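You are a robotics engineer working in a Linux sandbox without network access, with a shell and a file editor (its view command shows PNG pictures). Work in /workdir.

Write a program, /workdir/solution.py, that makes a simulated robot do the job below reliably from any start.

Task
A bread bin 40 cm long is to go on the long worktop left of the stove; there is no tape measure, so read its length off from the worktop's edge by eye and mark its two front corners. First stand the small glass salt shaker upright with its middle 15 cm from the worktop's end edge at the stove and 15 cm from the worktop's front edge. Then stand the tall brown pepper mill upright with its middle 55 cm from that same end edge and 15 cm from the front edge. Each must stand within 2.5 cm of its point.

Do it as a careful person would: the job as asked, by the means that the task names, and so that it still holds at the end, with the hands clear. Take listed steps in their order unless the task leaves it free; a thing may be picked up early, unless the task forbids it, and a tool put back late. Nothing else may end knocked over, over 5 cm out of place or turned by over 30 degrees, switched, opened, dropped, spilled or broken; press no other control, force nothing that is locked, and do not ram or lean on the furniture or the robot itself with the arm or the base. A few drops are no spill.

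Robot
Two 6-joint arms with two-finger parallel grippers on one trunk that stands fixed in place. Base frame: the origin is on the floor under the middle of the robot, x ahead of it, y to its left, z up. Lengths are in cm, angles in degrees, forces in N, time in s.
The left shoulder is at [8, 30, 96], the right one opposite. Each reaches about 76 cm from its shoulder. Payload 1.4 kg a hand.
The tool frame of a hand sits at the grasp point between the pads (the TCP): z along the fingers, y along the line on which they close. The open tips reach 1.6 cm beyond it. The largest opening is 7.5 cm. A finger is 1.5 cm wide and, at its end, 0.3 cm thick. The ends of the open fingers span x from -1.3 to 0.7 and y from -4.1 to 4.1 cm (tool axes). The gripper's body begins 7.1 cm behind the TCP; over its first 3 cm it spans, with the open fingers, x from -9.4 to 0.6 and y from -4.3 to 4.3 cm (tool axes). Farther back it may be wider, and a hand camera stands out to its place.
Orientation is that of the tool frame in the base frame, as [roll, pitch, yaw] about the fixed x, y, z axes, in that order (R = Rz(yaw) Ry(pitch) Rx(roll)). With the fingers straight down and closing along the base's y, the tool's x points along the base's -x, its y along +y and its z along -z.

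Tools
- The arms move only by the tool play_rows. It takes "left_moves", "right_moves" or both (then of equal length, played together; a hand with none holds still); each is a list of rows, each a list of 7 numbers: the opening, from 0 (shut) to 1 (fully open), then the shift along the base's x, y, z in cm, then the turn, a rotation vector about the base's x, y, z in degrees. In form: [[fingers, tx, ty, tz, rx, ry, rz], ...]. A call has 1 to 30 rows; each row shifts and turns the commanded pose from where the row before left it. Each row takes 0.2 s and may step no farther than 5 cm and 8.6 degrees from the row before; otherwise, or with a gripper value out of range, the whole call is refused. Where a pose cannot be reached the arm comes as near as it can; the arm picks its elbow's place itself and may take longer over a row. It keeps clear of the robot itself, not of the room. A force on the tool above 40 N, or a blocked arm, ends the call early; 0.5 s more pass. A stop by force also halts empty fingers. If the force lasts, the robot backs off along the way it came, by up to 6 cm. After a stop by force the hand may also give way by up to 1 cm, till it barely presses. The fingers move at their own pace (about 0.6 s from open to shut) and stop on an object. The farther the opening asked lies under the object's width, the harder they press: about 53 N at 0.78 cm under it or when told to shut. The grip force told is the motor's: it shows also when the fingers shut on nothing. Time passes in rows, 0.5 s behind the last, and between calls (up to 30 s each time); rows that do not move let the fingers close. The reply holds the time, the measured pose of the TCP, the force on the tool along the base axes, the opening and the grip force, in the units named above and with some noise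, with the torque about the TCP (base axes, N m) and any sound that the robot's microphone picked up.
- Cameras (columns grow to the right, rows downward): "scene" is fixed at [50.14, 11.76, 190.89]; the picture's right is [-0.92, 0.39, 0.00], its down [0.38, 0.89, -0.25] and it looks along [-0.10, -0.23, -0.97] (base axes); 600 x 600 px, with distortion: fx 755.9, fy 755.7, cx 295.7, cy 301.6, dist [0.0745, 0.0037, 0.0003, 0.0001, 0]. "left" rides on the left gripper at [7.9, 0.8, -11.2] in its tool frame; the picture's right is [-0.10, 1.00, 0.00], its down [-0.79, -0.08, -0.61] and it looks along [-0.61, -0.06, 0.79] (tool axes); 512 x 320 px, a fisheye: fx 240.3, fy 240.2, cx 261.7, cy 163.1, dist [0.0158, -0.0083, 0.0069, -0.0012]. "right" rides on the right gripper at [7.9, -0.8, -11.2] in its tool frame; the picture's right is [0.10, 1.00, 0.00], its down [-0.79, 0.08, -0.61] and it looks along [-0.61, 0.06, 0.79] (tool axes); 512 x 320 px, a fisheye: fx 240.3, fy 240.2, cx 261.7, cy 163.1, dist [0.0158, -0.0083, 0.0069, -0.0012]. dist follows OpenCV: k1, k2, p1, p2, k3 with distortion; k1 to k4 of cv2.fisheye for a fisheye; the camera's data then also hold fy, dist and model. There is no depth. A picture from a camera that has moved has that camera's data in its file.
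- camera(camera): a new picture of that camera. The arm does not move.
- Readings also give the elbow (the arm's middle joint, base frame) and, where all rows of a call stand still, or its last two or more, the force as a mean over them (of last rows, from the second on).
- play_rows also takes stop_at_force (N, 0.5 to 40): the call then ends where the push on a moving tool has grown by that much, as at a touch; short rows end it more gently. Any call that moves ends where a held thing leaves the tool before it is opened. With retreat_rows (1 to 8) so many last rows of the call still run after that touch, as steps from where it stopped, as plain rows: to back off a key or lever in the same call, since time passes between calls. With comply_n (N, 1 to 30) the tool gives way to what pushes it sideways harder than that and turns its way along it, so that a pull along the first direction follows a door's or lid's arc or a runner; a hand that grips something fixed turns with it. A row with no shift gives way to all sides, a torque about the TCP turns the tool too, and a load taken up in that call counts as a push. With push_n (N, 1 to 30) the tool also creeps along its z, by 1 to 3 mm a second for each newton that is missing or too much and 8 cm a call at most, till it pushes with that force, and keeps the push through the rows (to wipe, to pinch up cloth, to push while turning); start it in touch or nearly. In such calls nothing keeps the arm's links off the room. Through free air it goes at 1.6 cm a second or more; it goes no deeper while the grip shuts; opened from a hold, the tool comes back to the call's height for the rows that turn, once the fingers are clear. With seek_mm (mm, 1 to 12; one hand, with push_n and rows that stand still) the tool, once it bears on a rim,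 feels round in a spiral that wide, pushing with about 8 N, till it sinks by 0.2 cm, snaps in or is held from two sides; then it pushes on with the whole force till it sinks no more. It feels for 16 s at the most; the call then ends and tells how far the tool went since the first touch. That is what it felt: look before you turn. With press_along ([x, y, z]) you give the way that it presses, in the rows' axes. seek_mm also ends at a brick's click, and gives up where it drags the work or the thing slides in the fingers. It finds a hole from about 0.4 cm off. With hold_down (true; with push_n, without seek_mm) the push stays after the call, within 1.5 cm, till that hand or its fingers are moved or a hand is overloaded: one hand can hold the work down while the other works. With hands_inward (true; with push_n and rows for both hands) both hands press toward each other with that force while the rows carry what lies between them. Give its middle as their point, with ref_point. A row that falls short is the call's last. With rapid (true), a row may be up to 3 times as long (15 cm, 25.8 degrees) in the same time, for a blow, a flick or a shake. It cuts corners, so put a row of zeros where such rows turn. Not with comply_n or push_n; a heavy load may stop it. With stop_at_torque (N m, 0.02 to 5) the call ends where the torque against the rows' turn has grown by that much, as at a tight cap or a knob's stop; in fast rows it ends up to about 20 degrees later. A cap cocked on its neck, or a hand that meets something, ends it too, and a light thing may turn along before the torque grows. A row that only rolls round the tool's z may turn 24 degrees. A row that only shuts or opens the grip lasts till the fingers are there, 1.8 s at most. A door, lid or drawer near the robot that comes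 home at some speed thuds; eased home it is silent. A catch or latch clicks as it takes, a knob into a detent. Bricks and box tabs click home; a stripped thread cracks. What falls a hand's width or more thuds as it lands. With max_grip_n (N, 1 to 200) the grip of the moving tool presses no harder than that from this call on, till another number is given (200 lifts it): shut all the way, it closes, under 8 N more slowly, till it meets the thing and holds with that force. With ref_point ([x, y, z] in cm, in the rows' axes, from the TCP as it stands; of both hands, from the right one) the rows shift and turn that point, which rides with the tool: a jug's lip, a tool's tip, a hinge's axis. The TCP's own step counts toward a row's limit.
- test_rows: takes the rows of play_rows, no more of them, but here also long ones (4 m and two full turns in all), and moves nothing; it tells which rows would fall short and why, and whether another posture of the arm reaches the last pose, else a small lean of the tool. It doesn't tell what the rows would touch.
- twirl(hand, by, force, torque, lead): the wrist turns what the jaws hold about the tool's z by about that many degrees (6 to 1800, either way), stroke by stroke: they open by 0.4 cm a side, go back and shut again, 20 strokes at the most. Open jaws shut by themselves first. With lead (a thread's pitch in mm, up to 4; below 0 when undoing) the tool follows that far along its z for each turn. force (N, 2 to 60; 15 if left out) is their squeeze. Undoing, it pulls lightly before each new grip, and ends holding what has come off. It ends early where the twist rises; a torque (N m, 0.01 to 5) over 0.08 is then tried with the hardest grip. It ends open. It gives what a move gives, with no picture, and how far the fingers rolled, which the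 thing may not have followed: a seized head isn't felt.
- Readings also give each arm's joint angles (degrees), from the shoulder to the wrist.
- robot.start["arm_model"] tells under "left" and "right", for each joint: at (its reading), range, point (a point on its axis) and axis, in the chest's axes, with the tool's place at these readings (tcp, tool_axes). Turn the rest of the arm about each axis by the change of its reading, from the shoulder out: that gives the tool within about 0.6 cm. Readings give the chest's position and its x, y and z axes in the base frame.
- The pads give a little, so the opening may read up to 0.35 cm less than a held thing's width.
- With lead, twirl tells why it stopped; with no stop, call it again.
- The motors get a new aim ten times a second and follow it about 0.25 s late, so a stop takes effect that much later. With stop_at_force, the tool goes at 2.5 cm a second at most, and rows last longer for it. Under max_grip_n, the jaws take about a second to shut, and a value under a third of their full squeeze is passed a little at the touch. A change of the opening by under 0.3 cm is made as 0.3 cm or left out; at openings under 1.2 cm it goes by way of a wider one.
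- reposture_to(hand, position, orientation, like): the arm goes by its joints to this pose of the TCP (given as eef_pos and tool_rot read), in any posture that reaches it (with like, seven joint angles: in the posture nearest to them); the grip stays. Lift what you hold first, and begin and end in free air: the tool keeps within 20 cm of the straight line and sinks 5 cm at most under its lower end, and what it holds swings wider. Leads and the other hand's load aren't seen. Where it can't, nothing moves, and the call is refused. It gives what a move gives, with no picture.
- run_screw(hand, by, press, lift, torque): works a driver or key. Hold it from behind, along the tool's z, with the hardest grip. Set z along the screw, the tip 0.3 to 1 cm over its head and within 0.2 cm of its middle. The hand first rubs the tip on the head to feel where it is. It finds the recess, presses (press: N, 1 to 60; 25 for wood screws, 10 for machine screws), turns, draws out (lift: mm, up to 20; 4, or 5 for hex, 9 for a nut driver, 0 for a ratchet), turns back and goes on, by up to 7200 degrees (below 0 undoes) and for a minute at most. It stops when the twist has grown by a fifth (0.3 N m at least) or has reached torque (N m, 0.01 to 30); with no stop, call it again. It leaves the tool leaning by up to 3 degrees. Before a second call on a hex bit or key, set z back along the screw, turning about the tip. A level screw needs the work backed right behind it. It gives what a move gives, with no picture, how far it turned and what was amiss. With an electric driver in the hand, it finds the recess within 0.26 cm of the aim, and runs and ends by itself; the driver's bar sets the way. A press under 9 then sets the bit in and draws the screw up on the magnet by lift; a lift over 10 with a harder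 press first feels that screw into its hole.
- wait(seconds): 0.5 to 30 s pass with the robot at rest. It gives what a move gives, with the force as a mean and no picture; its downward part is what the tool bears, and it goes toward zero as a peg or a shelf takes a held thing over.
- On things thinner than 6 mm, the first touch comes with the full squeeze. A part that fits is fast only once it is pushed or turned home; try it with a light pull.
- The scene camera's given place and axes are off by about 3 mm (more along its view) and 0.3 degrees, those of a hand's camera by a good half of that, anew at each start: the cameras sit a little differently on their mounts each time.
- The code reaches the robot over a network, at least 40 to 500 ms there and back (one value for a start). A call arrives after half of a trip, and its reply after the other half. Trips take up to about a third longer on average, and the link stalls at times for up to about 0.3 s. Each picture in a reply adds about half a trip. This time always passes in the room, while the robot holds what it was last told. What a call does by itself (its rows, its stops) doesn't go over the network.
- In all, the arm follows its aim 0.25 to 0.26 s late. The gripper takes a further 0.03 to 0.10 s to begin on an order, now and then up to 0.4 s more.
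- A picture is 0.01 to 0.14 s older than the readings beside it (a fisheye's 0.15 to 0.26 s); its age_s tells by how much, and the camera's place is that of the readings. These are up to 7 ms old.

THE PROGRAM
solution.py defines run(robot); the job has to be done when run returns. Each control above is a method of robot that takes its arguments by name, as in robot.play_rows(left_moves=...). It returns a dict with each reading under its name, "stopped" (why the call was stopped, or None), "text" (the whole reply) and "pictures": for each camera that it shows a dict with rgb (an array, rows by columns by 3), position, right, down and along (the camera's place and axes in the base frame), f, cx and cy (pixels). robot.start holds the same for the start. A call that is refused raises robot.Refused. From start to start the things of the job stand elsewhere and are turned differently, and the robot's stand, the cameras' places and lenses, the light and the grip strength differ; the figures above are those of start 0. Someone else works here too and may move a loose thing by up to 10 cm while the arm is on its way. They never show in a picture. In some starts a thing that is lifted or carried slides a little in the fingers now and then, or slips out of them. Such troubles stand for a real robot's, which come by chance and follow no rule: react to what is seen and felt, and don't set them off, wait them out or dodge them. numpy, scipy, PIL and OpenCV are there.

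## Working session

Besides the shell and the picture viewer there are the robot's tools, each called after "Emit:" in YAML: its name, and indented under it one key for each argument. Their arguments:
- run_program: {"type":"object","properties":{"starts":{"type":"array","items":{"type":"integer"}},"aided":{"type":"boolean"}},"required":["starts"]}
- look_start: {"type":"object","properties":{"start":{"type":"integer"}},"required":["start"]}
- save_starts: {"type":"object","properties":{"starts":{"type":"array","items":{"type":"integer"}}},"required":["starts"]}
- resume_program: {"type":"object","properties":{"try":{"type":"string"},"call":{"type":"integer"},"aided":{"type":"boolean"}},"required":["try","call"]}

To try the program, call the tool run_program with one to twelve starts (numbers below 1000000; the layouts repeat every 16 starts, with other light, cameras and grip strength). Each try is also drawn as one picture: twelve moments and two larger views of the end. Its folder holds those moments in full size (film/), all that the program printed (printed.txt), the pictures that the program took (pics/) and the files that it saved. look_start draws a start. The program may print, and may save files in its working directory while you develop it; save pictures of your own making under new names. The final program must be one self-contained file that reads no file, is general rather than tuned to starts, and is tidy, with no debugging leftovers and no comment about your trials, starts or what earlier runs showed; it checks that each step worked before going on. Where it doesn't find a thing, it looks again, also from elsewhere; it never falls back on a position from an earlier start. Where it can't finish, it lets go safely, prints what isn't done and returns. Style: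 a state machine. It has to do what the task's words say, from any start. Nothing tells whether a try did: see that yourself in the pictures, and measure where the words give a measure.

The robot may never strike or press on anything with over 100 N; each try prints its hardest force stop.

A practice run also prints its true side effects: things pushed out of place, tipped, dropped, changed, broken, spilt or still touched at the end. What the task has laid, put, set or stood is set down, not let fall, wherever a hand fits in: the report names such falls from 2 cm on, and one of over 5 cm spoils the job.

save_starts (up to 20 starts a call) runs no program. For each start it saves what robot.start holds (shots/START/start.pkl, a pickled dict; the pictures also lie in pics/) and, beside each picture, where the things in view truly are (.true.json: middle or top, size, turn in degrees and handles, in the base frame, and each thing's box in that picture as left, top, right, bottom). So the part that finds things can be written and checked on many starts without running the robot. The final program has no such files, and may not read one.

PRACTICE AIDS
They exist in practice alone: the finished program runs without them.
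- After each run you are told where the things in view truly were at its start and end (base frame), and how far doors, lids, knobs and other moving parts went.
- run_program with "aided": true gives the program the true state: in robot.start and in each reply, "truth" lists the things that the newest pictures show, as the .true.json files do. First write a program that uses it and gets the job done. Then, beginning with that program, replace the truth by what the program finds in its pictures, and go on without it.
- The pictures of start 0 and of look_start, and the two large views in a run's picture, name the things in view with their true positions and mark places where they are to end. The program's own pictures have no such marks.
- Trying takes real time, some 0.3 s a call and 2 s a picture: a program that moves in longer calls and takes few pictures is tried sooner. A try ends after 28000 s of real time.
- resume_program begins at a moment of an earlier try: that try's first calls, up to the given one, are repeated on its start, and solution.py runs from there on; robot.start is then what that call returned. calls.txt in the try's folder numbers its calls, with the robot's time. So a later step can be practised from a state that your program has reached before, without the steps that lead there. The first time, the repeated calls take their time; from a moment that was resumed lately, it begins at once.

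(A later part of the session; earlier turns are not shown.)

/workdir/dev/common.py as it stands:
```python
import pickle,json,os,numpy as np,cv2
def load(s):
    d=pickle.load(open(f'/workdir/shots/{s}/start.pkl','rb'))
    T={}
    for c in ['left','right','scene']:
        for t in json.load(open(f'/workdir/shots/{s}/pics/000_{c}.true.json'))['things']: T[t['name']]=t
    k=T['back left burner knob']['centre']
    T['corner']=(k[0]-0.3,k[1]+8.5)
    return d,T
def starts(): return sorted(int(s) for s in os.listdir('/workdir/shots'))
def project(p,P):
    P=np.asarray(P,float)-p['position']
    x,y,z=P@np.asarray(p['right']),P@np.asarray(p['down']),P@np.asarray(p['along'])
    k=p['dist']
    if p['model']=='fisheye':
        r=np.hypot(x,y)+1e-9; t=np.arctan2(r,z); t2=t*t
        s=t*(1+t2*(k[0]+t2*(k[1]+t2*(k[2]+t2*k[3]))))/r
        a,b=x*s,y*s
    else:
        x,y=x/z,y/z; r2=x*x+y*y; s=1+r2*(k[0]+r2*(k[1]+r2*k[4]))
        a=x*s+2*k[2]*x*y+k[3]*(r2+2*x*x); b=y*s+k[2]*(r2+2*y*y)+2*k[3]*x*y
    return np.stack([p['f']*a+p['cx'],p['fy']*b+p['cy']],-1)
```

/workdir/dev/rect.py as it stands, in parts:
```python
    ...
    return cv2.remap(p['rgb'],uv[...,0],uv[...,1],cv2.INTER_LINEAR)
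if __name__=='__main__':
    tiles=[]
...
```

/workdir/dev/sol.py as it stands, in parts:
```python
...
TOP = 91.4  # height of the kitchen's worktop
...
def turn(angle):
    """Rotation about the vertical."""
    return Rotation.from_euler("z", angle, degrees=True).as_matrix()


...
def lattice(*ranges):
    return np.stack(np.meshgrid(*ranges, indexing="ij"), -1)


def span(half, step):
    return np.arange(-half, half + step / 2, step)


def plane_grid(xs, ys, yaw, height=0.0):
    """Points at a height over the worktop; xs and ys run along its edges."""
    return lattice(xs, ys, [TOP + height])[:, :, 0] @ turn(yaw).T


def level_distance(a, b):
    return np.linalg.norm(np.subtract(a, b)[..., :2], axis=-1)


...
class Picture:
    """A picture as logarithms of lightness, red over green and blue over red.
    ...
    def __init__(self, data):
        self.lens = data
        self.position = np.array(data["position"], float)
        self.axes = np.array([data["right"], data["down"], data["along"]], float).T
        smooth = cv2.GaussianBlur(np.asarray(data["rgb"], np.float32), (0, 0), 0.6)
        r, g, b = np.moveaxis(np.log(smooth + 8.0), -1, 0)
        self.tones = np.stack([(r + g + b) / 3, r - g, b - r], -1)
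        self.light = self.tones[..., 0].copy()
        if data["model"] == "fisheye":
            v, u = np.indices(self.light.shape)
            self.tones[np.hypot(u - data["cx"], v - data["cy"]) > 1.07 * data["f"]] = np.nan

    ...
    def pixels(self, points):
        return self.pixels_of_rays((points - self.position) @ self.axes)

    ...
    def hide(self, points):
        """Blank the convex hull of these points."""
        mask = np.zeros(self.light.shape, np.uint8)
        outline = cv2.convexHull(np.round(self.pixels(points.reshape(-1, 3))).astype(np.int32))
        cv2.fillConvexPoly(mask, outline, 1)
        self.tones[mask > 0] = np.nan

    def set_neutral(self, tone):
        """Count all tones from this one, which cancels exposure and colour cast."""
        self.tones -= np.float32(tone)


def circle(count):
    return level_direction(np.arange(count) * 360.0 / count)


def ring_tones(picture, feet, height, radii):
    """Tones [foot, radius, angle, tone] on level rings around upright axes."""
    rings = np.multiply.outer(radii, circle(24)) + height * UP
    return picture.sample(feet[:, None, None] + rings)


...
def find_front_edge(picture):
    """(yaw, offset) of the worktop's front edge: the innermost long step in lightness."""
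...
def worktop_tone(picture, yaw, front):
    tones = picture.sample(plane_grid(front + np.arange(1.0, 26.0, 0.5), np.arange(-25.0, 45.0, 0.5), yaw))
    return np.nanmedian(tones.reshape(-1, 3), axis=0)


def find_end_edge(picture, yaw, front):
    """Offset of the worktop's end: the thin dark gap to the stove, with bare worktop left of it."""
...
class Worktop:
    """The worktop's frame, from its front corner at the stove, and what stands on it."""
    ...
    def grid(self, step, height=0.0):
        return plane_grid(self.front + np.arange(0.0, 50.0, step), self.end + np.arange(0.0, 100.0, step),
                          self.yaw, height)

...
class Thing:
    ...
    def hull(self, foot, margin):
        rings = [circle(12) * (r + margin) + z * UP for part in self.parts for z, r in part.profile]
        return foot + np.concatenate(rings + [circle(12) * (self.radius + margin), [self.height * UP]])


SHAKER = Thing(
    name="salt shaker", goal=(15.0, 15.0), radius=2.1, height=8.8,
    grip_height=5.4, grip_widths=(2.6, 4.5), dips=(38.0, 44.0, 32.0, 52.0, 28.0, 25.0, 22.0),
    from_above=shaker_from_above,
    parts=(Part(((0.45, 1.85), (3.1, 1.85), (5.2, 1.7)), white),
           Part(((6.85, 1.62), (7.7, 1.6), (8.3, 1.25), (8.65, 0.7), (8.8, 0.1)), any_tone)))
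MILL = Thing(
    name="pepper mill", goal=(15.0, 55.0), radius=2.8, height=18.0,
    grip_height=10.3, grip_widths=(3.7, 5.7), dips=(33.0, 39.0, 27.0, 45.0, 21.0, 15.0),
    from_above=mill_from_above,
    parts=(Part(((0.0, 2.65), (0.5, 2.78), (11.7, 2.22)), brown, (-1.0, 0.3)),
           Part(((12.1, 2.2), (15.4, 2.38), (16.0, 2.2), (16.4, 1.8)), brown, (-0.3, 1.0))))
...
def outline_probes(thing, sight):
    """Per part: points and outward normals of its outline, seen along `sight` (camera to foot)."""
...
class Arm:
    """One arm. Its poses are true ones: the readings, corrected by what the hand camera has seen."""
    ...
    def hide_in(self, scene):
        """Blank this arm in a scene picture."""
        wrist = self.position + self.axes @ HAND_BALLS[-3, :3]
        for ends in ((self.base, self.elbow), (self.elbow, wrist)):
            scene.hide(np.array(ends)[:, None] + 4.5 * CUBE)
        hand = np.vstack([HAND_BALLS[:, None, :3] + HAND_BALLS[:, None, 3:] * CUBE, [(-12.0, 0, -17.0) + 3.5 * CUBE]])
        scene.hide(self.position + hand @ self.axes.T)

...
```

Emit:
run_program:
  starts: [1,3,6,14]
  aided: true

```text
start 1: the program ran to its end; ended at 212 s after 126 calls; force stops 0; side effects: none; picture: runs/006_start1/film.png
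truly, at the start (base frame, cm): salt shaker middle [56.9, -1.8, 95.8], turned 58.0 degrees; pepper mill middle [50.1, 9.8, 100.4], turned 107.0 degrees; back left burner knob middle [35.3, -46.5, 83.8], turned to 0.0 degrees (shut 0.0, open 165.0); front left burner knob middle [35.3, -56.5, 83.8], turned to 0.0 degrees (shut 0.0, open 165.0); burner grate middle [52.2, -55.0, 92.2], turned -90.0 degrees; frying pan middle [47.9, -64.2, 97.8], turned -118.0 degrees; wooden spoon middle [50.2, -68.1, 98.5], turned -123.0 degrees; right base cupboard door middle [40.9, 42.1, 51.5], turned to 0.0 degrees (shut 0.0, open 108.0); oven knob middle [35.3, -76.7, 83.8], turned to 0.0 degrees (shut 0.0, open 265.0); garlic dish middle [69.5, -25.0, 93.7], turned -90.0 degrees
truly, at the end (base frame, cm): salt shaker middle [51.0, -23.3, 95.8], turned 111.0 degrees; pepper mill middle [50.5, 16.6, 100.4], turned 118.0 degrees; back left burner knob middle [35.3, -46.5, 83.8], turned to 0.0 degrees (shut 0.0, open 165.0); front left burner knob middle [35.3, -56.5, 83.8], turned to 0.0 degrees (shut 0.0, open 165.0); frying pan middle [47.9, -64.2, 97.8], turned -118.0 degrees; burner grate middle [52.2, -55.0, 92.2], turned -90.0 degrees; wooden spoon middle [50.2, -68.1, 98.5], turned -123.0 degrees
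truly, parts that move: back left burner knob turns from 0 (shut) to 165 (open) degrees: 0 at the start, 0 to 0 on the way, 0 at the end; front left burner knob turns from 0 (shut) to 165 (open) degrees: 0 at the start, 0 to 0 on the way, 0 at the end; right base cupboard door turns from 0 (shut) to 108 (open) degrees: 0 at the start, 0 to 0 on the way, 0 at the end; oven knob turns from 0 (shut) to 265 (open) degrees: 0 at the start, 0 to 0 on the way, 0 at the end; top drawer slides from 0 (shut) to 575 (open) mm: 0 at the start, 0 to 0 on the way, 0 at the end; second drawer slides from 0 (shut) to 575 (open) mm: 0 at the start, 0 to 0 on the way, 0 at the end; timer dial turns from 0 (shut) to 355 (open) degrees: 0 at the start, 0 to 0 on the way, 0 at the end
15 -0.8 ] [ 0.33 -0.06  2.36]
   TRUTH 74 129.4 pepper mill [50.4, 10.1, 100.7] 8
   TRUTH 75 131.7 pepper mill [48.7, 10.6, 100.5] 3
   TRUTH 76 133.6 pepper mill [48.7, 17.0, 100.5] 2
carry 4.54 [0.17 0.42 0.58] 0.56
down 0.04 -0.72 [ 0.04 -0.35  5.68]
   TRUTH 78 136.3 pepper mill [49.0, 17.0, 100.5] 2
down 0.02 -0.04 [ 0.18 -0.36  5.66]
   TRUTH 79 137.7 pepper mill [49.3, 16.9, 100.5] 3
down -0.03 0.69 [ 0.5  -0.48  5.69]
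   TRUTH 81 141.8 pepper mill [48.9, 16.6, 100.5] 2
salt shaker [ 50.98 -22.27  91.4 ] off by [0.4  0.14 0.  ]
pepper mill [49.45 17.55 91.4 ] off by [-1.34 -0.03  0.  ]
plan left 33.0 -15.984319155900936 -15.489075629412666 3.0605367959494885 2
fit 10.0 0.6 [-0.1   0.18 -2.68] [0.56 0.59 4.41]
fit 10.0 0.65 [-0.71  0.23 -2.3 ] [-0.15  0.82  2.11]
fit 10.0 0.85 [-0.16 -0.   -1.68] [-0.3   0.82  0.43]
fit 4.5 0.82 [ 0.28 -0.1  -0.16] [-0.02  0.72  0.27]
fit 0.0 0.7 [ 0.13 -0.05  1.41] [0.11 0.68 1.68]
fit 0.0 0.7 [-0.01  0.    2.37] [0.1  0.68 4.06]
   TRUTH 103 175.8 pepper mill [49.3, 16.7, 100.5] 3
fit 0.0 0.6 [ 0.43 -0.15  2.4 ] [0.53 0.53 6.46]
   TRUTH 106 180.8 pepper mill [49.5, 16.9, 100.6] 5
grasp 4.99 [-0.19  0.05 -0.68] [ 0.4  -0.03  2.23]
   TRUTH 107 182.6 pepper mill [48.9, 17.1, 100.7] 9
   TRUTH 108 184.4 pepper mill [48.7, 17.2, 102.5] 10
   TRUTH 109 185.8 pepper mill [48.8, 17.2, 103.2] 10
   TRUTH 110 186.9 pepper mill [49.8, 17.2, 104.3] 8
carry 4.99 [ 1.03 -0.27  1.41] 1.04
   TRUTH 111 188.3 pepper mill [50.0, 17.1, 103.9] 9
down 0.38 -1.77 [-0.59  0.2   5.69]
   TRUTH 112 189.6 pepper mill [50.1, 17.1, 103.3] 9
down 0.62 -1.69 [-0.58  0.11  5.07]
   TRUTH 113 191.0 pepper mill [49.9, 17.2, 102.5] 9
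down 0.79 -1.78 [-0.7   0.2   4.28]
   TRUTH 114 192.3 pepper mill [50.0, 17.1, 101.8] 9
down 0.68 -1.76 [-0.62  0.16  3.6 ]
   TRUTH 115 193.7 pepper mill [50.0, 17.2, 101.2] 9
down 0.67 -1.73 [-0.66  0.2   2.93]
   TRUTH 116 195.1 pepper mill [50.1, 17.1, 100.7] 8
down 0.49 -1.52 [-0.57  0.21  2.44]
down 0.08 -0.9 [-0.27  0.11  2.36]
   TRUTH 118 197.8 pepper mill [50.5, 17.0, 100.6] 6
down 0.09 -0.29 [0.03 0.02 2.27]
   TRUTH 119 199.1 pepper mill [50.8, 16.9, 100.6] 5
down 0.08 0.33 [ 0.32 -0.07  2.19]
   TRUTH 120 200.5 pepper mill [51.1, 16.9, 100.5] 4
down 0.05 0.98 [ 0.66 -0.16  2.14]
   TRUTH 122 204.5 pepper mill [51.0, 16.3, 100.5] 4
   TRUTH 123 207.0 pepper mill [50.5, 16.6, 100.4] 0
salt shaker [ 50.98 -22.25  91.4 ] off by [ 0.39  0.16 -0.  ]
pepper mill [51.23 17.36 91.4 ] off by [ 0.43 -0.22 -0.  ]

start 3: the program ran to its end; ended at 15 s after 11 calls; force stops 0; side effects: none; picture: runs/006_start3/film.png
truly, at the start (base frame, cm): salt shaker middle [71.3, -9.3, 95.8], turned 0.0 degrees; worktop top [77.0, 26.6, 91.4], turned -90.0 degrees; pepper mill middle [62.8, 14.2, 100.4], turned -40.0 degrees; back left burner knob middle [40.3, -51.5, 83.8], turned to 0.0 degrees (shut 0.0, open 165.0); front left burner knob middle [40.3, -61.5, 83.8], turned to 0.0 degrees (shut 0.0, open 165.0); burner grate middle [57.2, -60.0, 92.2], turned -90.0 degrees; right base cupboard door middle [45.9, 37.1, 51.5], turned to 0.0 degrees (shut 0.0, open 108.0); frying pan middle [52.9, -69.2, 97.8], turned -118.0 degrees; garlic dish middle [74.5, -30.0, 93.7], turned -90.0 degrees; top drawer middle [70.2, -12.9, 78.5], slid to 0.0 (shut 0.0, open 57.5); chilli dish middle [73.5, -18.0, 93.7], turned -90.0 degrees
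truly, at the end (base frame, cm): salt shaker middle [71.3, -9.3, 95.8], turned 0.0 degrees; worktop top [77.0, 26.6, 91.4], turned -90.0 degrees; pepper mill middle [62.8, 14.2, 100.4], turned -40.0 degrees; back left burner knob middle [40.3, -51.5, 83.8], turned to 0.0 degrees (shut 0.0, open 165.0); front left burner knob middle [40.3, -61.5, 83.8], turned to 0.0 degrees (shut 0.0, open 165.0)
truly, parts that move: back left burner knob turns from 0 (shut) to 165 (open) degrees: 0 at the start, 0 to 0 on the way, 0 at the end; front left burner knob turns from 0 (shut) to 165 (open) degrees: 0 at the start, 0 to 0 on the way, 0 at the end; right base cupboard door turns from 0 (shut) to 108 (open) degrees: 0 at the start, 0 to 0 on the way, 0 at the end; top drawer slides from 0 (shut) to 575 (open) mm: 0 at the start, 0 to 0 on the way, 0 at the end
   TRUTH 0 0 salt shaker [71.3, -9.3, 95.8] 0
   TRUTH 0 0 pepper mill [62.8, 14.2, 100.4] 0
ends -43.55000000000206 -43.35000000000207
salt shaker [81.07 10.21 91.4 ] off by [25.62 38.85  0.  ]
no plan

start 6: the program ran to its end; ended at 328 s after 235 calls; force stops 3, the hardest at 40 N; side effects: none; picture: runs/006_start6/film.png
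truly, at the start (base frame, cm): salt shaker middle [65.2, 21.0, 95.8], turned -15.0 degrees; worktop top [67.0, 56.6, 91.4], turned -90.0 degrees; pepper mill middle [50.3, 46.8, 100.4], turned -45.0 degrees; oven knob middle [30.3, -51.7, 83.8], turned to 0.0 degrees (shut 0.0, open 265.0); wooden spoon middle [45.2, -43.1, 98.5], turned -123.0 degrees; front left burner knob middle [30.3, -31.5, 83.8], turned to 0.0 degrees (shut 0.0, open 165.0); frying pan middle [42.9, -39.2, 97.8], turned -118.0 degrees; burner grate middle [47.2, -30.0, 92.2], turned -90.0 degrees; front right burner knob middle [30.3, -71.9, 83.8], turned to 0.0 degrees (shut 0.0, open 165.0); back left burner knob middle [30.3, -21.5, 83.8], turned to 0.0 degrees (shut 0.0, open 165.0); burner grate middle [47.2, -73.8, 92.2], turned -90.0 degrees; chilli dish middle [63.5, 12.0, 93.7], turned -90.0 degrees; back right burner knob middle [30.3, -81.9, 83.8], turned to 0.0 degrees (shut 0.0, open 165.0); top drawer middle [60.2, 17.1, 78.5], slid to 0.0 (shut 0.0, open 57.5); chopping board middle [69.7, 46.0, 92.0], turned -87.0 degrees
truly, at the end (base frame, cm): salt shaker middle [45.2, 2.1, 95.8], turned -43.0 degrees; worktop top [67.0, 56.6, 91.4], turned -90.0 degrees; pepper mill middle [50.3, 46.8, 100.4], turned -45.0 degrees; chilli dish middle [63.5, 12.0, 93.7], turned -90.0 degrees; back left burner knob middle [30.3, -21.5, 83.8], turned to 0.0 degrees (shut 0.0, open 165.0); front left burner knob middle [30.3, -31.5, 83.8], turned to 0.0 degrees (shut 0.0, open 165.0); garlic dish middle [64.5, 0.0, 93.7], turned -90.0 degrees
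truly, parts that move: oven knob turns from 0 (shut) to 265 (open) degrees: 0 at the start, 0 to 0 on the way, 0 at the end; front left burner knob turns from 0 (shut) to 165 (open) degrees: 0 at the start, 0 to 0 on the way, 0 at the end; front right burner knob turns from 0 (shut) to 165 (open) degrees: 0 at the start, 0 to 0 on the way, 0 at the end; back left burner knob turns from 0 (shut) to 165 (open) degrees: 0 at the start, 0 to 0 on the way, 0 at the end; back right burner knob turns from 0 (shut) to 165 (open) degrees: 0 at the start, 0 to 0 on the way, 0 at the end; top drawer slides from 0 (shut) to 575 (open) mm: 0 at the start, 0 to 0 on the way, 0 at the end; second drawer slides from 0 (shut) to 575 (open) mm: 0 at the start, 0 to 0 on the way, 0 at the end; timer dial turns from 0 (shut) to 355 (open) degrees: 0 at the start, 0 to 0 on the way, 0 at the end
6  0.6 ]
salt shaker [31.52  2.39 91.4 ] off by [-13.39   0.87   0.  ]
plan left 28.0 -47.27486749470263 -36.22462908899311 30.57344832734784 10
fit 10.0 0.42 [0.39 4.5  0.73] [-7.3  20.85  0.15]
fit 10.0 0.42 [-2.28  1.02  0.19] [-9.57 21.87  0.34]
fit 10.0 0.43 [1.45 0.47 0.14] [-8.12 22.35  0.48]
fit 4.5 0.37 [-0.68 -2.19  1.65] [-8.79 20.15  2.13]
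fit 4.5 0.39 [ 1.53  1.85 -1.82] [-7.26 22.    0.31]
fit 4.5 0.42 [ 2.76 -0.51  2.01] [-4.5  21.49  2.32]
fit 0.0 0.42 [-0.24 -1.55  0.6 ] [-4.74 19.94  2.92]
fit 0.0 0.4 [ 0.41 -2.02 -1.35] [-4.33 17.92  1.57]
fit 0.0 0.42 [-2.23 -0.33  1.56] [-6.56 17.59  3.13]
grasp 0.0 [ 5.96 11.61  7.22] [-2.05 -0.45  0.98]
salt shaker [31.54  2.39 91.4 ] off by [-13.37   0.87  -0.  ]
plan left 32.0 -47.25945844567421 -36.22462908899311 30.775215237599273 10
fit 10.0 0.37 [-2.38 -1.1  -0.3 ] [-8.94 16.5   2.83]
fit 10.0 0.35 [ 2.13  2.59 -2.02] [-6.81 19.09  0.81]
salt shaker [31.5   2.39 91.4 ] off by [-13.41   0.88   0.  ]
plan right 38.0 29.28781346922522 24.00485562368715 32.40028183383015 10
fit 10.0 0.28 [-0.33  3.62  0.75] [-0.33  3.62  0.75]
salt shaker [44.64  2.02 91.4 ] off by [-0.27  0.5  -0.  ]
pepper mill [50.51 46.5  91.4 ] off by [5.4  4.98 0.  ]
plan left 33.0 20.330079581434184 16.39221569625913 3.573015021450956 6
   STOP 206 284.1 stopped in row 7 (left hand): the force on the tool passed its limit at 40 N (the readings are from after the stop); the commanded pose is now the measured one
APPROACH was interrupted: stopped in row 7 (left hand): the force on the tool passed its limit at 40 N (the readings are from after the stop); the commanded pose is now the measured one
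salt shaker [44.65  2.   91.4 ] off by [-0.26  0.49  0.  ]
pepper mill [50.52 46.51 91.4 ] off by [5.4  4.99 0.  ]
plan left 33.0 20.336552639524243 16.39221569625913 3.5732487013006593 6
fit 10.0 0.12 [-0.24  3.45 -1.94] [-9.18 19.95  0.89]
salt shaker [44.64  2.01 91.4 ] off by [-0.26  0.5  -0.  ]
pepper mill [50.51 46.51 91.4 ] off by [5.39 4.99 0.  ]
plan left 33.0 20.33802604218312 16.39221569625913 3.573042156765105 6
fit 10.0 0.12 [ 0.41  3.32 -1.82] [-8.53 19.82  1.01]
salt shaker [44.65  2.   91.4 ] off by [-0.26  0.49  0.  ]
pepper mill [50.51 46.51 91.4 ] off by [5.39 4.99 0.  ]
plan left 33.0 20.339772723315384 16.39221569625913 3.5729503807319936 6
fit 10.0 0.13 [ 1.19  3.48 -1.84] [-7.74 19.97  0.99]
salt shaker [44.95  2.07 91.4 ] off by [ 0.04  0.55 -0.  ]
pepper mill [50.51 46.51 91.4 ] off by [5.4  4.99 0.  ]
no plan

start 14: the program ran to its end; ended at 174 s after 118 calls; force stops 0; side effects: chilli dish was pushed out of place; picture: runs/006_start14/film.png
truly, at the start (base frame, cm): salt shaker middle [44.2, -2.1, 95.8], turned -93.0 degrees; worktop top [72.0, 31.6, 91.4], turned -90.0 degrees; pepper mill middle [51.3, 0.8, 100.4], turned -159.0 degrees; back left burner knob middle [35.3, -46.5, 83.8], turned to 0.0 degrees (shut 0.0, open 165.0); front left burner knob middle [35.3, -56.5, 83.8], turned to 0.0 degrees (shut 0.0, open 165.0); burner grate middle [52.2, -55.0, 92.2], turned -90.0 degrees; frying pan middle [47.9, -64.2, 97.8], turned -118.0 degrees; wooden spoon middle [50.2, -68.1, 98.5], turned -123.0 degrees; right base cupboard door middle [40.9, 42.1, 51.5], turned to 0.0 degrees (shut 0.0, open 108.0); oven knob middle [35.3, -76.7, 83.8], turned to 0.0 degrees (shut 0.0, open 265.0); garlic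 dish middle [69.5, -25.0, 93.7], turned -90.0 degrees
truly, at the end (base frame, cm): salt shaker middle [51.3, -23.1, 95.8], turned -115.0 degrees; worktop top [72.0, 31.6, 91.4], turned -90.0 degrees; pepper mill middle [51.3, 0.8, 100.4], turned -159.0 degrees; back left burner knob middle [35.3, -46.5, 83.8], turned to 0.0 degrees (shut 0.0, open 165.0); front left burner knob middle [35.3, -56.5, 83.8], turned to 0.0 degrees (shut 0.0, open 165.0); frying pan middle [47.9, -64.2, 97.8], turned -118.0 degrees; burner grate middle [52.2, -55.0, 92.2], turned -90.0 degrees; wooden spoon middle [50.2, -68.1, 98.5], turned -123.0 degrees
truly, parts that move: back left burner knob turns from 0 (shut) to 165 (open) degrees: 0 at the start, 0 to 0 on the way, 0 at the end; front left burner knob turns from 0 (shut) to 165 (open) degrees: 0 at the start, 0 to 0 on the way, 0 at the end; right base cupboard door turns from 0 (shut) to 108 (open) degrees: 0 at the start, 0 to 0 on the way, 0 at the end; oven knob turns from 0 (shut) to 265 (open) degrees: 0 at the start, 0 to 0 on the way, 0 at the end; top drawer slides from 0 (shut) to 575 (open) mm: 0 at the start, 0 to 0 on the way, 0 at the end; second drawer slides from 0 (shut) to 575 (open) mm: 0 at the start, 0 to 0 on the way, 0 at the end; timer dial turns from 0 (shut) to 355 (open) degrees: 0 at the start, 0 to 0 on the way, 0 at the end
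.  ]
plan right 38.0 7.612800903968857 9.053363851425273 3.18879956989424 3
fit 10.0 0.65 [ 0.33 -1.12  0.05] [-1.39  0.22  1.82]
fit 4.5 0.62 [-0.32  0.09 -0.03] [-1.71  0.31  1.8 ]
fit 0.0 0.68 [ 0.16 -0.02 -0.02] [-1.55  0.29  1.78]
grasp 3.54 [ 2.05  1.97 -0.82] [0.38 0.07 0.11]
   TRUTH 50 70.1 salt shaker [52.3, -24.1, 97.3] 2
   TRUTH 51 71.4 salt shaker [52.3, -24.1, 98.3] 2
   TRUTH 52 72.4 salt shaker [50.9, -23.3, 99.2] 1
carry 3.54 [1.8  2.08 0.14] 0.57
   TRUTH 53 73.5 salt shaker [50.8, -23.3, 98.6] 2
down 0.58 -0.84 [0.43 0.01 2.9 ]
   TRUTH 54 74.5 salt shaker [50.9, -23.2, 98.3] 1
down 0.33 -0.47 [0.56 0.08 2.57]
   TRUTH 55 75.6 salt shaker [50.8, -23.2, 97.7] 1
down 0.62 -0.39 [0.48 0.07 1.95]
   TRUTH 56 76.6 salt shaker [50.9, -23.2, 97.3] 1
down 0.41 -0.1 [0.59 0.09 1.54]
   TRUTH 57 77.7 salt shaker [50.8, -23.2, 96.5] 1
down 0.73 -0.13 [0.52 0.05 0.81]
   TRUTH 58 78.7 salt shaker [50.8, -23.2, 95.8] 1
down 0.69 -0.12 [0.55 0.1  0.12]
   TRUTH 59 79.8 salt shaker [51.2, -23.1, 95.8] 1
down 0.03 0.55 [0.92 0.12 0.09]
salt shaker [ 66.34 -11.15  91.4 ] off by [16.62 11.87  0.  ]
plan right 28.0 17.335769197348803 -5.946636148574727 48.310831618712584 15
fit 10.0 0.39 [ 2.08 -2.41  2.46] [ 0.52 -2.11  4.23]
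fit 10.0 0.38 [ 0.35 -0.09  0.79] [ 0.87 -2.2   5.02]
fit 4.5 0.33 [-1.62 -0.38  0.48] [-0.75 -2.59  5.5 ]
salt shaker [ 66.32 -11.16  91.4 ] off by [16.6  11.87 -0.  ]
plan right 32.0 17.339633290750655 1.5533638514252726 42.89045511605894 15
fit 10.0 0.38 [-0.81 -0.4   0.44] [ 0.06 -2.6   5.46]
fit 4.5 0.35 [-3.02 -0.47  0.05] [-2.96 -3.08  5.52]
salt shaker [ 66.41 -11.18  91.4 ] off by [16.69 11.85 -0.  ]
plan right 32.0 17.29863503524989 9.053363851425273 45.257504541348695 15
fit 10.0 0.38 [-1.87 -0.56  0.13] [-1.81 -3.16  5.6 ]
fit 10.0 0.38 [-0.18  0.07 -0.07] [-1.99 -3.09  5.53]
fit 4.5 0.35 [-1.23  0.37  0.07] [-3.22 -2.72  5.6 ]
fit 4.5 0.34 [-1.66  0.63  0.08] [-4.88 -2.09  5.67]
salt shaker [ 68.39 -11.9   91.4 ] off by [18.67 11.12  0.  ]
plan right 25.0 16.164933510187687 1.5533638514252726 63.19155222991036 16
fit 10.0 0.37 [-0.61 -1.    0.68] [-3.82 -3.72  6.28]
   STOP 113 164.9 stopped in row 3 (right hand): the arm was blocked (hand on something outside); the commanded pose is now the measured one
APPROACH was interrupted: stopped in row 3 (right hand): the arm was blocked (hand on something outside); the commanded pose is now the measured one
salt shaker [ 70.54 -12.49  91.4 ] off by [20.82 10.53  0.  ]
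no plan
```

```bash
cd /workdir/dev; cat > fits.py <<'E'
from common import *
from sol import *
import sys,glob
def fitpic(f):
    p=Picture(f['lens']); p.position=f['position']; p.axes=f['axes']
    p.tones[np.unpackbits(f['hidden']).reshape(320,512)>0]=np.nan
    p.set_neutral(np.nanmedian(p.tones.reshape(-1,3),axis=0)); return p
TH={t.name:t for t in (SHAKER,MILL)}
def draw(f,foot,txt,crop=True):
    p=fitpic(f); im=cv2.resize(f['lens']['rgb'],None,fx=2,fy=2,interpolation=cv2.INTER_CUBIC); im=(255*(im/255.)**.75).astype(np.uint8)
    h=cv2.resize(np.isnan(p.tones[...,0]).astype(np.uint8),None,fx=2,fy=2); im[(h-cv2.erode(h,None))>0]=(255,0,255)
    for part,pts,n in outline_probes(TH[f['name']],foot-p.position):
        for u in p.pixels(foot+pts)*2+.5: cv2.circle(im,(int(round(u[0])),int(round(u[1]))),1,(0,255,0),-1)
    im=im[::-1,::-1]
    im=(im[60:,330:690] if crop else im).copy(); cv2.putText(im,txt,(3,15),0,.5,(0,255,0)); return im
def sheet(tiles,cols,name='m0.png'):
    tiles=list(tiles)
    while len(tiles)%cols: tiles.append(tiles[0]*0)
    cv2.imwrite(name,np.vstack([np.hstack(tiles[i:i+cols]) for i in range(0,len(tiles),cols)])[...,::-1])
if __name__=='__main__':
    tiles=[]
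    for a in sys.argv[1:]:
        r,idx=a.split(':'); F=pickle.load(open(f'../runs/{r}/log.pkl','rb'))['fits']
        for i in map(int,idx.split(',')): tiles.append(draw(F[i],F[i]['out'][0],f"{r} {i} {F[i]['out'][1]:.2f}"))
    sheet(tiles,5)
E
grep -v 'TRUTH\|^down' ../runs/006_start1/printed.txt | head -22; python3 fits.py 006_start1:0,2,3,4,5,6,7 006_start14:0,2,3
```

```text
ends -37.15000000000242 -37.15000000000242
salt shaker [57.46 -0.95 91.4 ] off by [ 6.88 21.46 -0.  ]
plan right 38.0 29.437271927217346 9.653008358270334 5.255261638883104 17
fit 10.0 0.58 [-0.38  1.19  0.56] [-0.38  1.19  0.56]
fit 4.5 0.51 [ 0.38  0.23 -0.22] [0.   1.43 0.34]
fit 0.0 0.66 [-0.21 -0.23  0.18] [-0.2   1.19  0.52]
grasp 3.55 [ 0.14 -0.11 -0.43] [-0.21 -0.22  0.29]
carry 3.68 [-0.03 -0.04  1.05] -0.31
   STOP 24 44.1 stopped in row 6 (right hand): the held thing left the tool; the commanded pose is now the measured one
CARRY was interrupted: stopped in row 6 (right hand): the held thing left the tool; the commanded pose is now the measured one
salt shaker [ 50.71 -15.13  91.4 ] off by [ 0.13  7.28 -0.  ]
plan right 38.0 18.3880472868389 9.653008358270334 3.556392512156568 6
fit 10.0 0.6 [-0.43 -0.11  0.14] [-0.64  1.09  0.66]
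fit 4.5 0.55 [ 0.43  0.13 -0.06] [-0.21  1.21  0.6 ]
fit 0.0 0.59 [ 0.02 -0.05 -0.07] [-0.19  1.17  0.53]
grasp 3.52 [ 0.24  0.17 -0.14] [0.17 0.   0.13]
carry 3.52 [0.09 0.07 1.07] 0.58
salt shaker [ 51.   -22.26  91.4 ] off by [ 0.41  0.16 -0.  ]
pepper mill [50.78 10.47 91.4 ] off by [-0.01 -7.11  0.  ]
plan left 33.0 -23.555886340781978 -15.489075629412666 3.643008706171 6
fit 10.0 0.82 [-0.52  1.    0.47] [-0.52  1.    0.47]
fit 4.5 0.8 [ 0.47 -0.06 -0.12] [-0.05  0.94  0.35]
```

View /workdir/dev/m0.png

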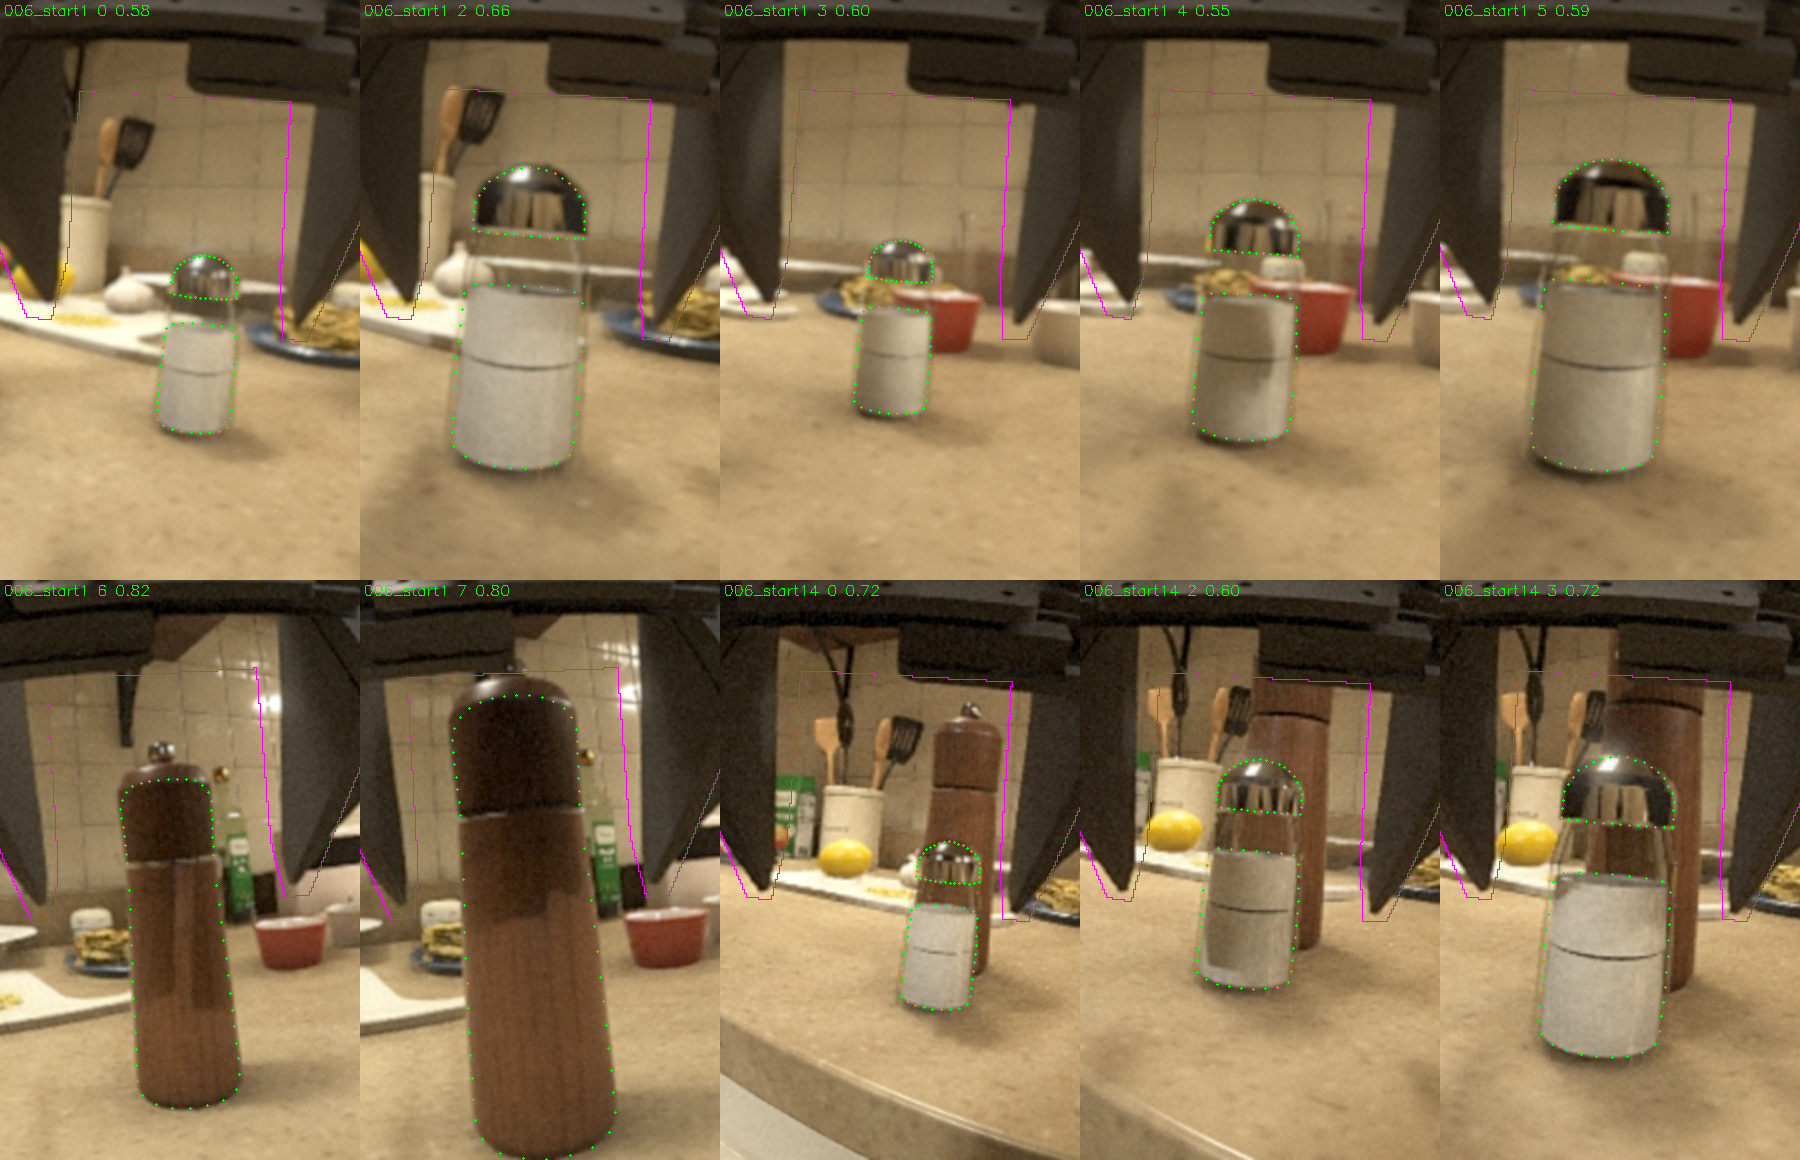

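```bash
cd /workdir/dev; cat > evs.py <<'E'
from common import *
import sol,sys
from sol import *
from fits import sheet
from multiprocessing import Pool
cv2.setNumThreads(1)
class Rb: pass
def peaks(picture, worktop, thing):
    feet = worktop.grid(0.4)[4:112, 4:]
    likeness = np.concatenate([thing.from_above(picture, rows.reshape(-1, 3)) for rows in np.array_split(feet, 9)]).reshape(feet.shape[:2])
    pk = np.argwhere(likeness == ndimage.maximum_filter(likeness, 13)); out=[]
    for peak in sorted(map(tuple, pk), key=lambda p: -likeness[p])[:5]:
        near = feet[peak] + lattice(span(0.7, 0.1), span(0.7, 0.1), [0.0]).reshape(-1, 3)
        v = thing.from_above(picture, near)
        if v.max()>1e-3: out.append((v.max(),np.average(near, axis=0, weights=v.astype(float) ** 4)))
    return sorted(out,key=lambda o:-o[0])
def tile(pic,P,h,txt):
    G=plane_grid(P[0]+np.arange(6,-5.99,-.08),P[1]+np.arange(6,-5.99,-.08),0,h)
    im=cv2.remap(pic.lens['rgb'],pic.pixels(G),None,cv2.INTER_CUBIC); cv2.putText(im,txt,(2,12),0,.45,(0,255,0)); im[75,70:81]=im[70:81,75]=(0,255,255); return im
def one(s):
    d,T=load(s); r=Rb(); r.start=d; pic=Picture(d['pictures']['scene'])
    for a in ('left','right'): Arm(r,a).hide_in(pic)
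    yaw,f=find_front_edge(pic); pic.set_neutral(worktop_tone(pic,yaw,f)); e=find_end_edge(pic,yaw,f)
    W=Worktop(yaw,f,T['corner'][1]); out=[(s,yaw,f-T['corner'][0],np.nan if e is None else (turn(yaw)@[f,e,0])[1]-T['corner'][1])]
    for t in (MILL,SHAKER):
        c=np.array([*T[t.name]['centre'][:2],TOP]); o=peaks(pic,W,t)
        g=([q for q in o if level_distance(q[1],c)<2.5]+[(0,c)])[0]; b=([q for q in o if level_distance(q[1],c)>=2.5]+[(0,c)])[0]
        h=t.height-1.2
        vis=np.isfinite(ring_tones(pic,c[None],h,[2.5])).mean()
        out.append((s,g[0] if vis>.9 else np.nan,*(g[1]-c)[:2],b[0],tile(pic,g[1],h,f'{s} {g[0]:.2f}'),tile(pic,b[1],h,f'{s} BAD {b[0]:.2f}')))
        pic.hide(t.hull(g[1],.15))
    return out
if __name__=='__main__':
    R=Pool(2).map(one,starts()); np.set_printoptions(precision=2,suppress=True,linewidth=150); tiles=[]
    E=np.array([r[0] for r in R]); print(np.nanpercentile(E,[0,5,50,95,100],axis=0)[:,1:].T,'no end',E[np.isnan(E[:,3]),0].astype(int),'far',E[abs(E[:,3])>1.6])
    for k in (1,2):
        A=np.array([r[k][:5] for r in R],float); print(np.nanpercentile(A,[0,2,10,50,90,98,100],axis=0)[:,1:].T,'hidden',A[np.isnan(A[:,1]),0])
        tiles+=[R[i][k][5] for i in np.argsort(A[:,1])[:12]]+[R[i][k][6] for i in np.argsort(-A[:,4])[:12]]
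    D=np.array([np.subtract(r[2][2:4],r[1][2:4]) for r in R]); print('salt-mill',D.mean(0),D.std(0),abs(D).max(0))
    sheet(tiles,12)
E
python3 evs.py
```

```text
[[-0.4  -0.3  -0.    0.3   0.95]
 [-1.1  -0.5   0.05  0.9   1.2 ]
 [-1.65 -0.64 -0.01  0.78  1.21]] no end [ 8 11 16 17 24 25 27 29 32 40 44 45 69 76 77 78] far [[37.   -0.2   0.1  -1.65]]
[[ 0.64  0.73  0.91  1.    1.    1.    1.  ]
 [-1.04 -0.62 -0.44  0.05  0.67  0.95  1.11]
 [-1.27 -0.86 -0.38  0.05  0.55  1.07  1.2 ]
 [ 0.15  0.16  0.22  0.37  0.5   0.57  0.71]] hidden []
[[ 0.    0.32  0.52  0.86  0.98  1.    1.  ]
 [-1.31 -0.91 -0.72 -0.26  0.44  0.83  0.99]
 [-0.83 -0.61 -0.23  0.26  0.9   1.2   1.43]
 [ 0.    0.21  0.33  0.44  0.63  0.75  0.85]] hidden [46.]
salt-mill [-0.26  0.23] [0.22 0.2 ] [0.72 0.66]
```

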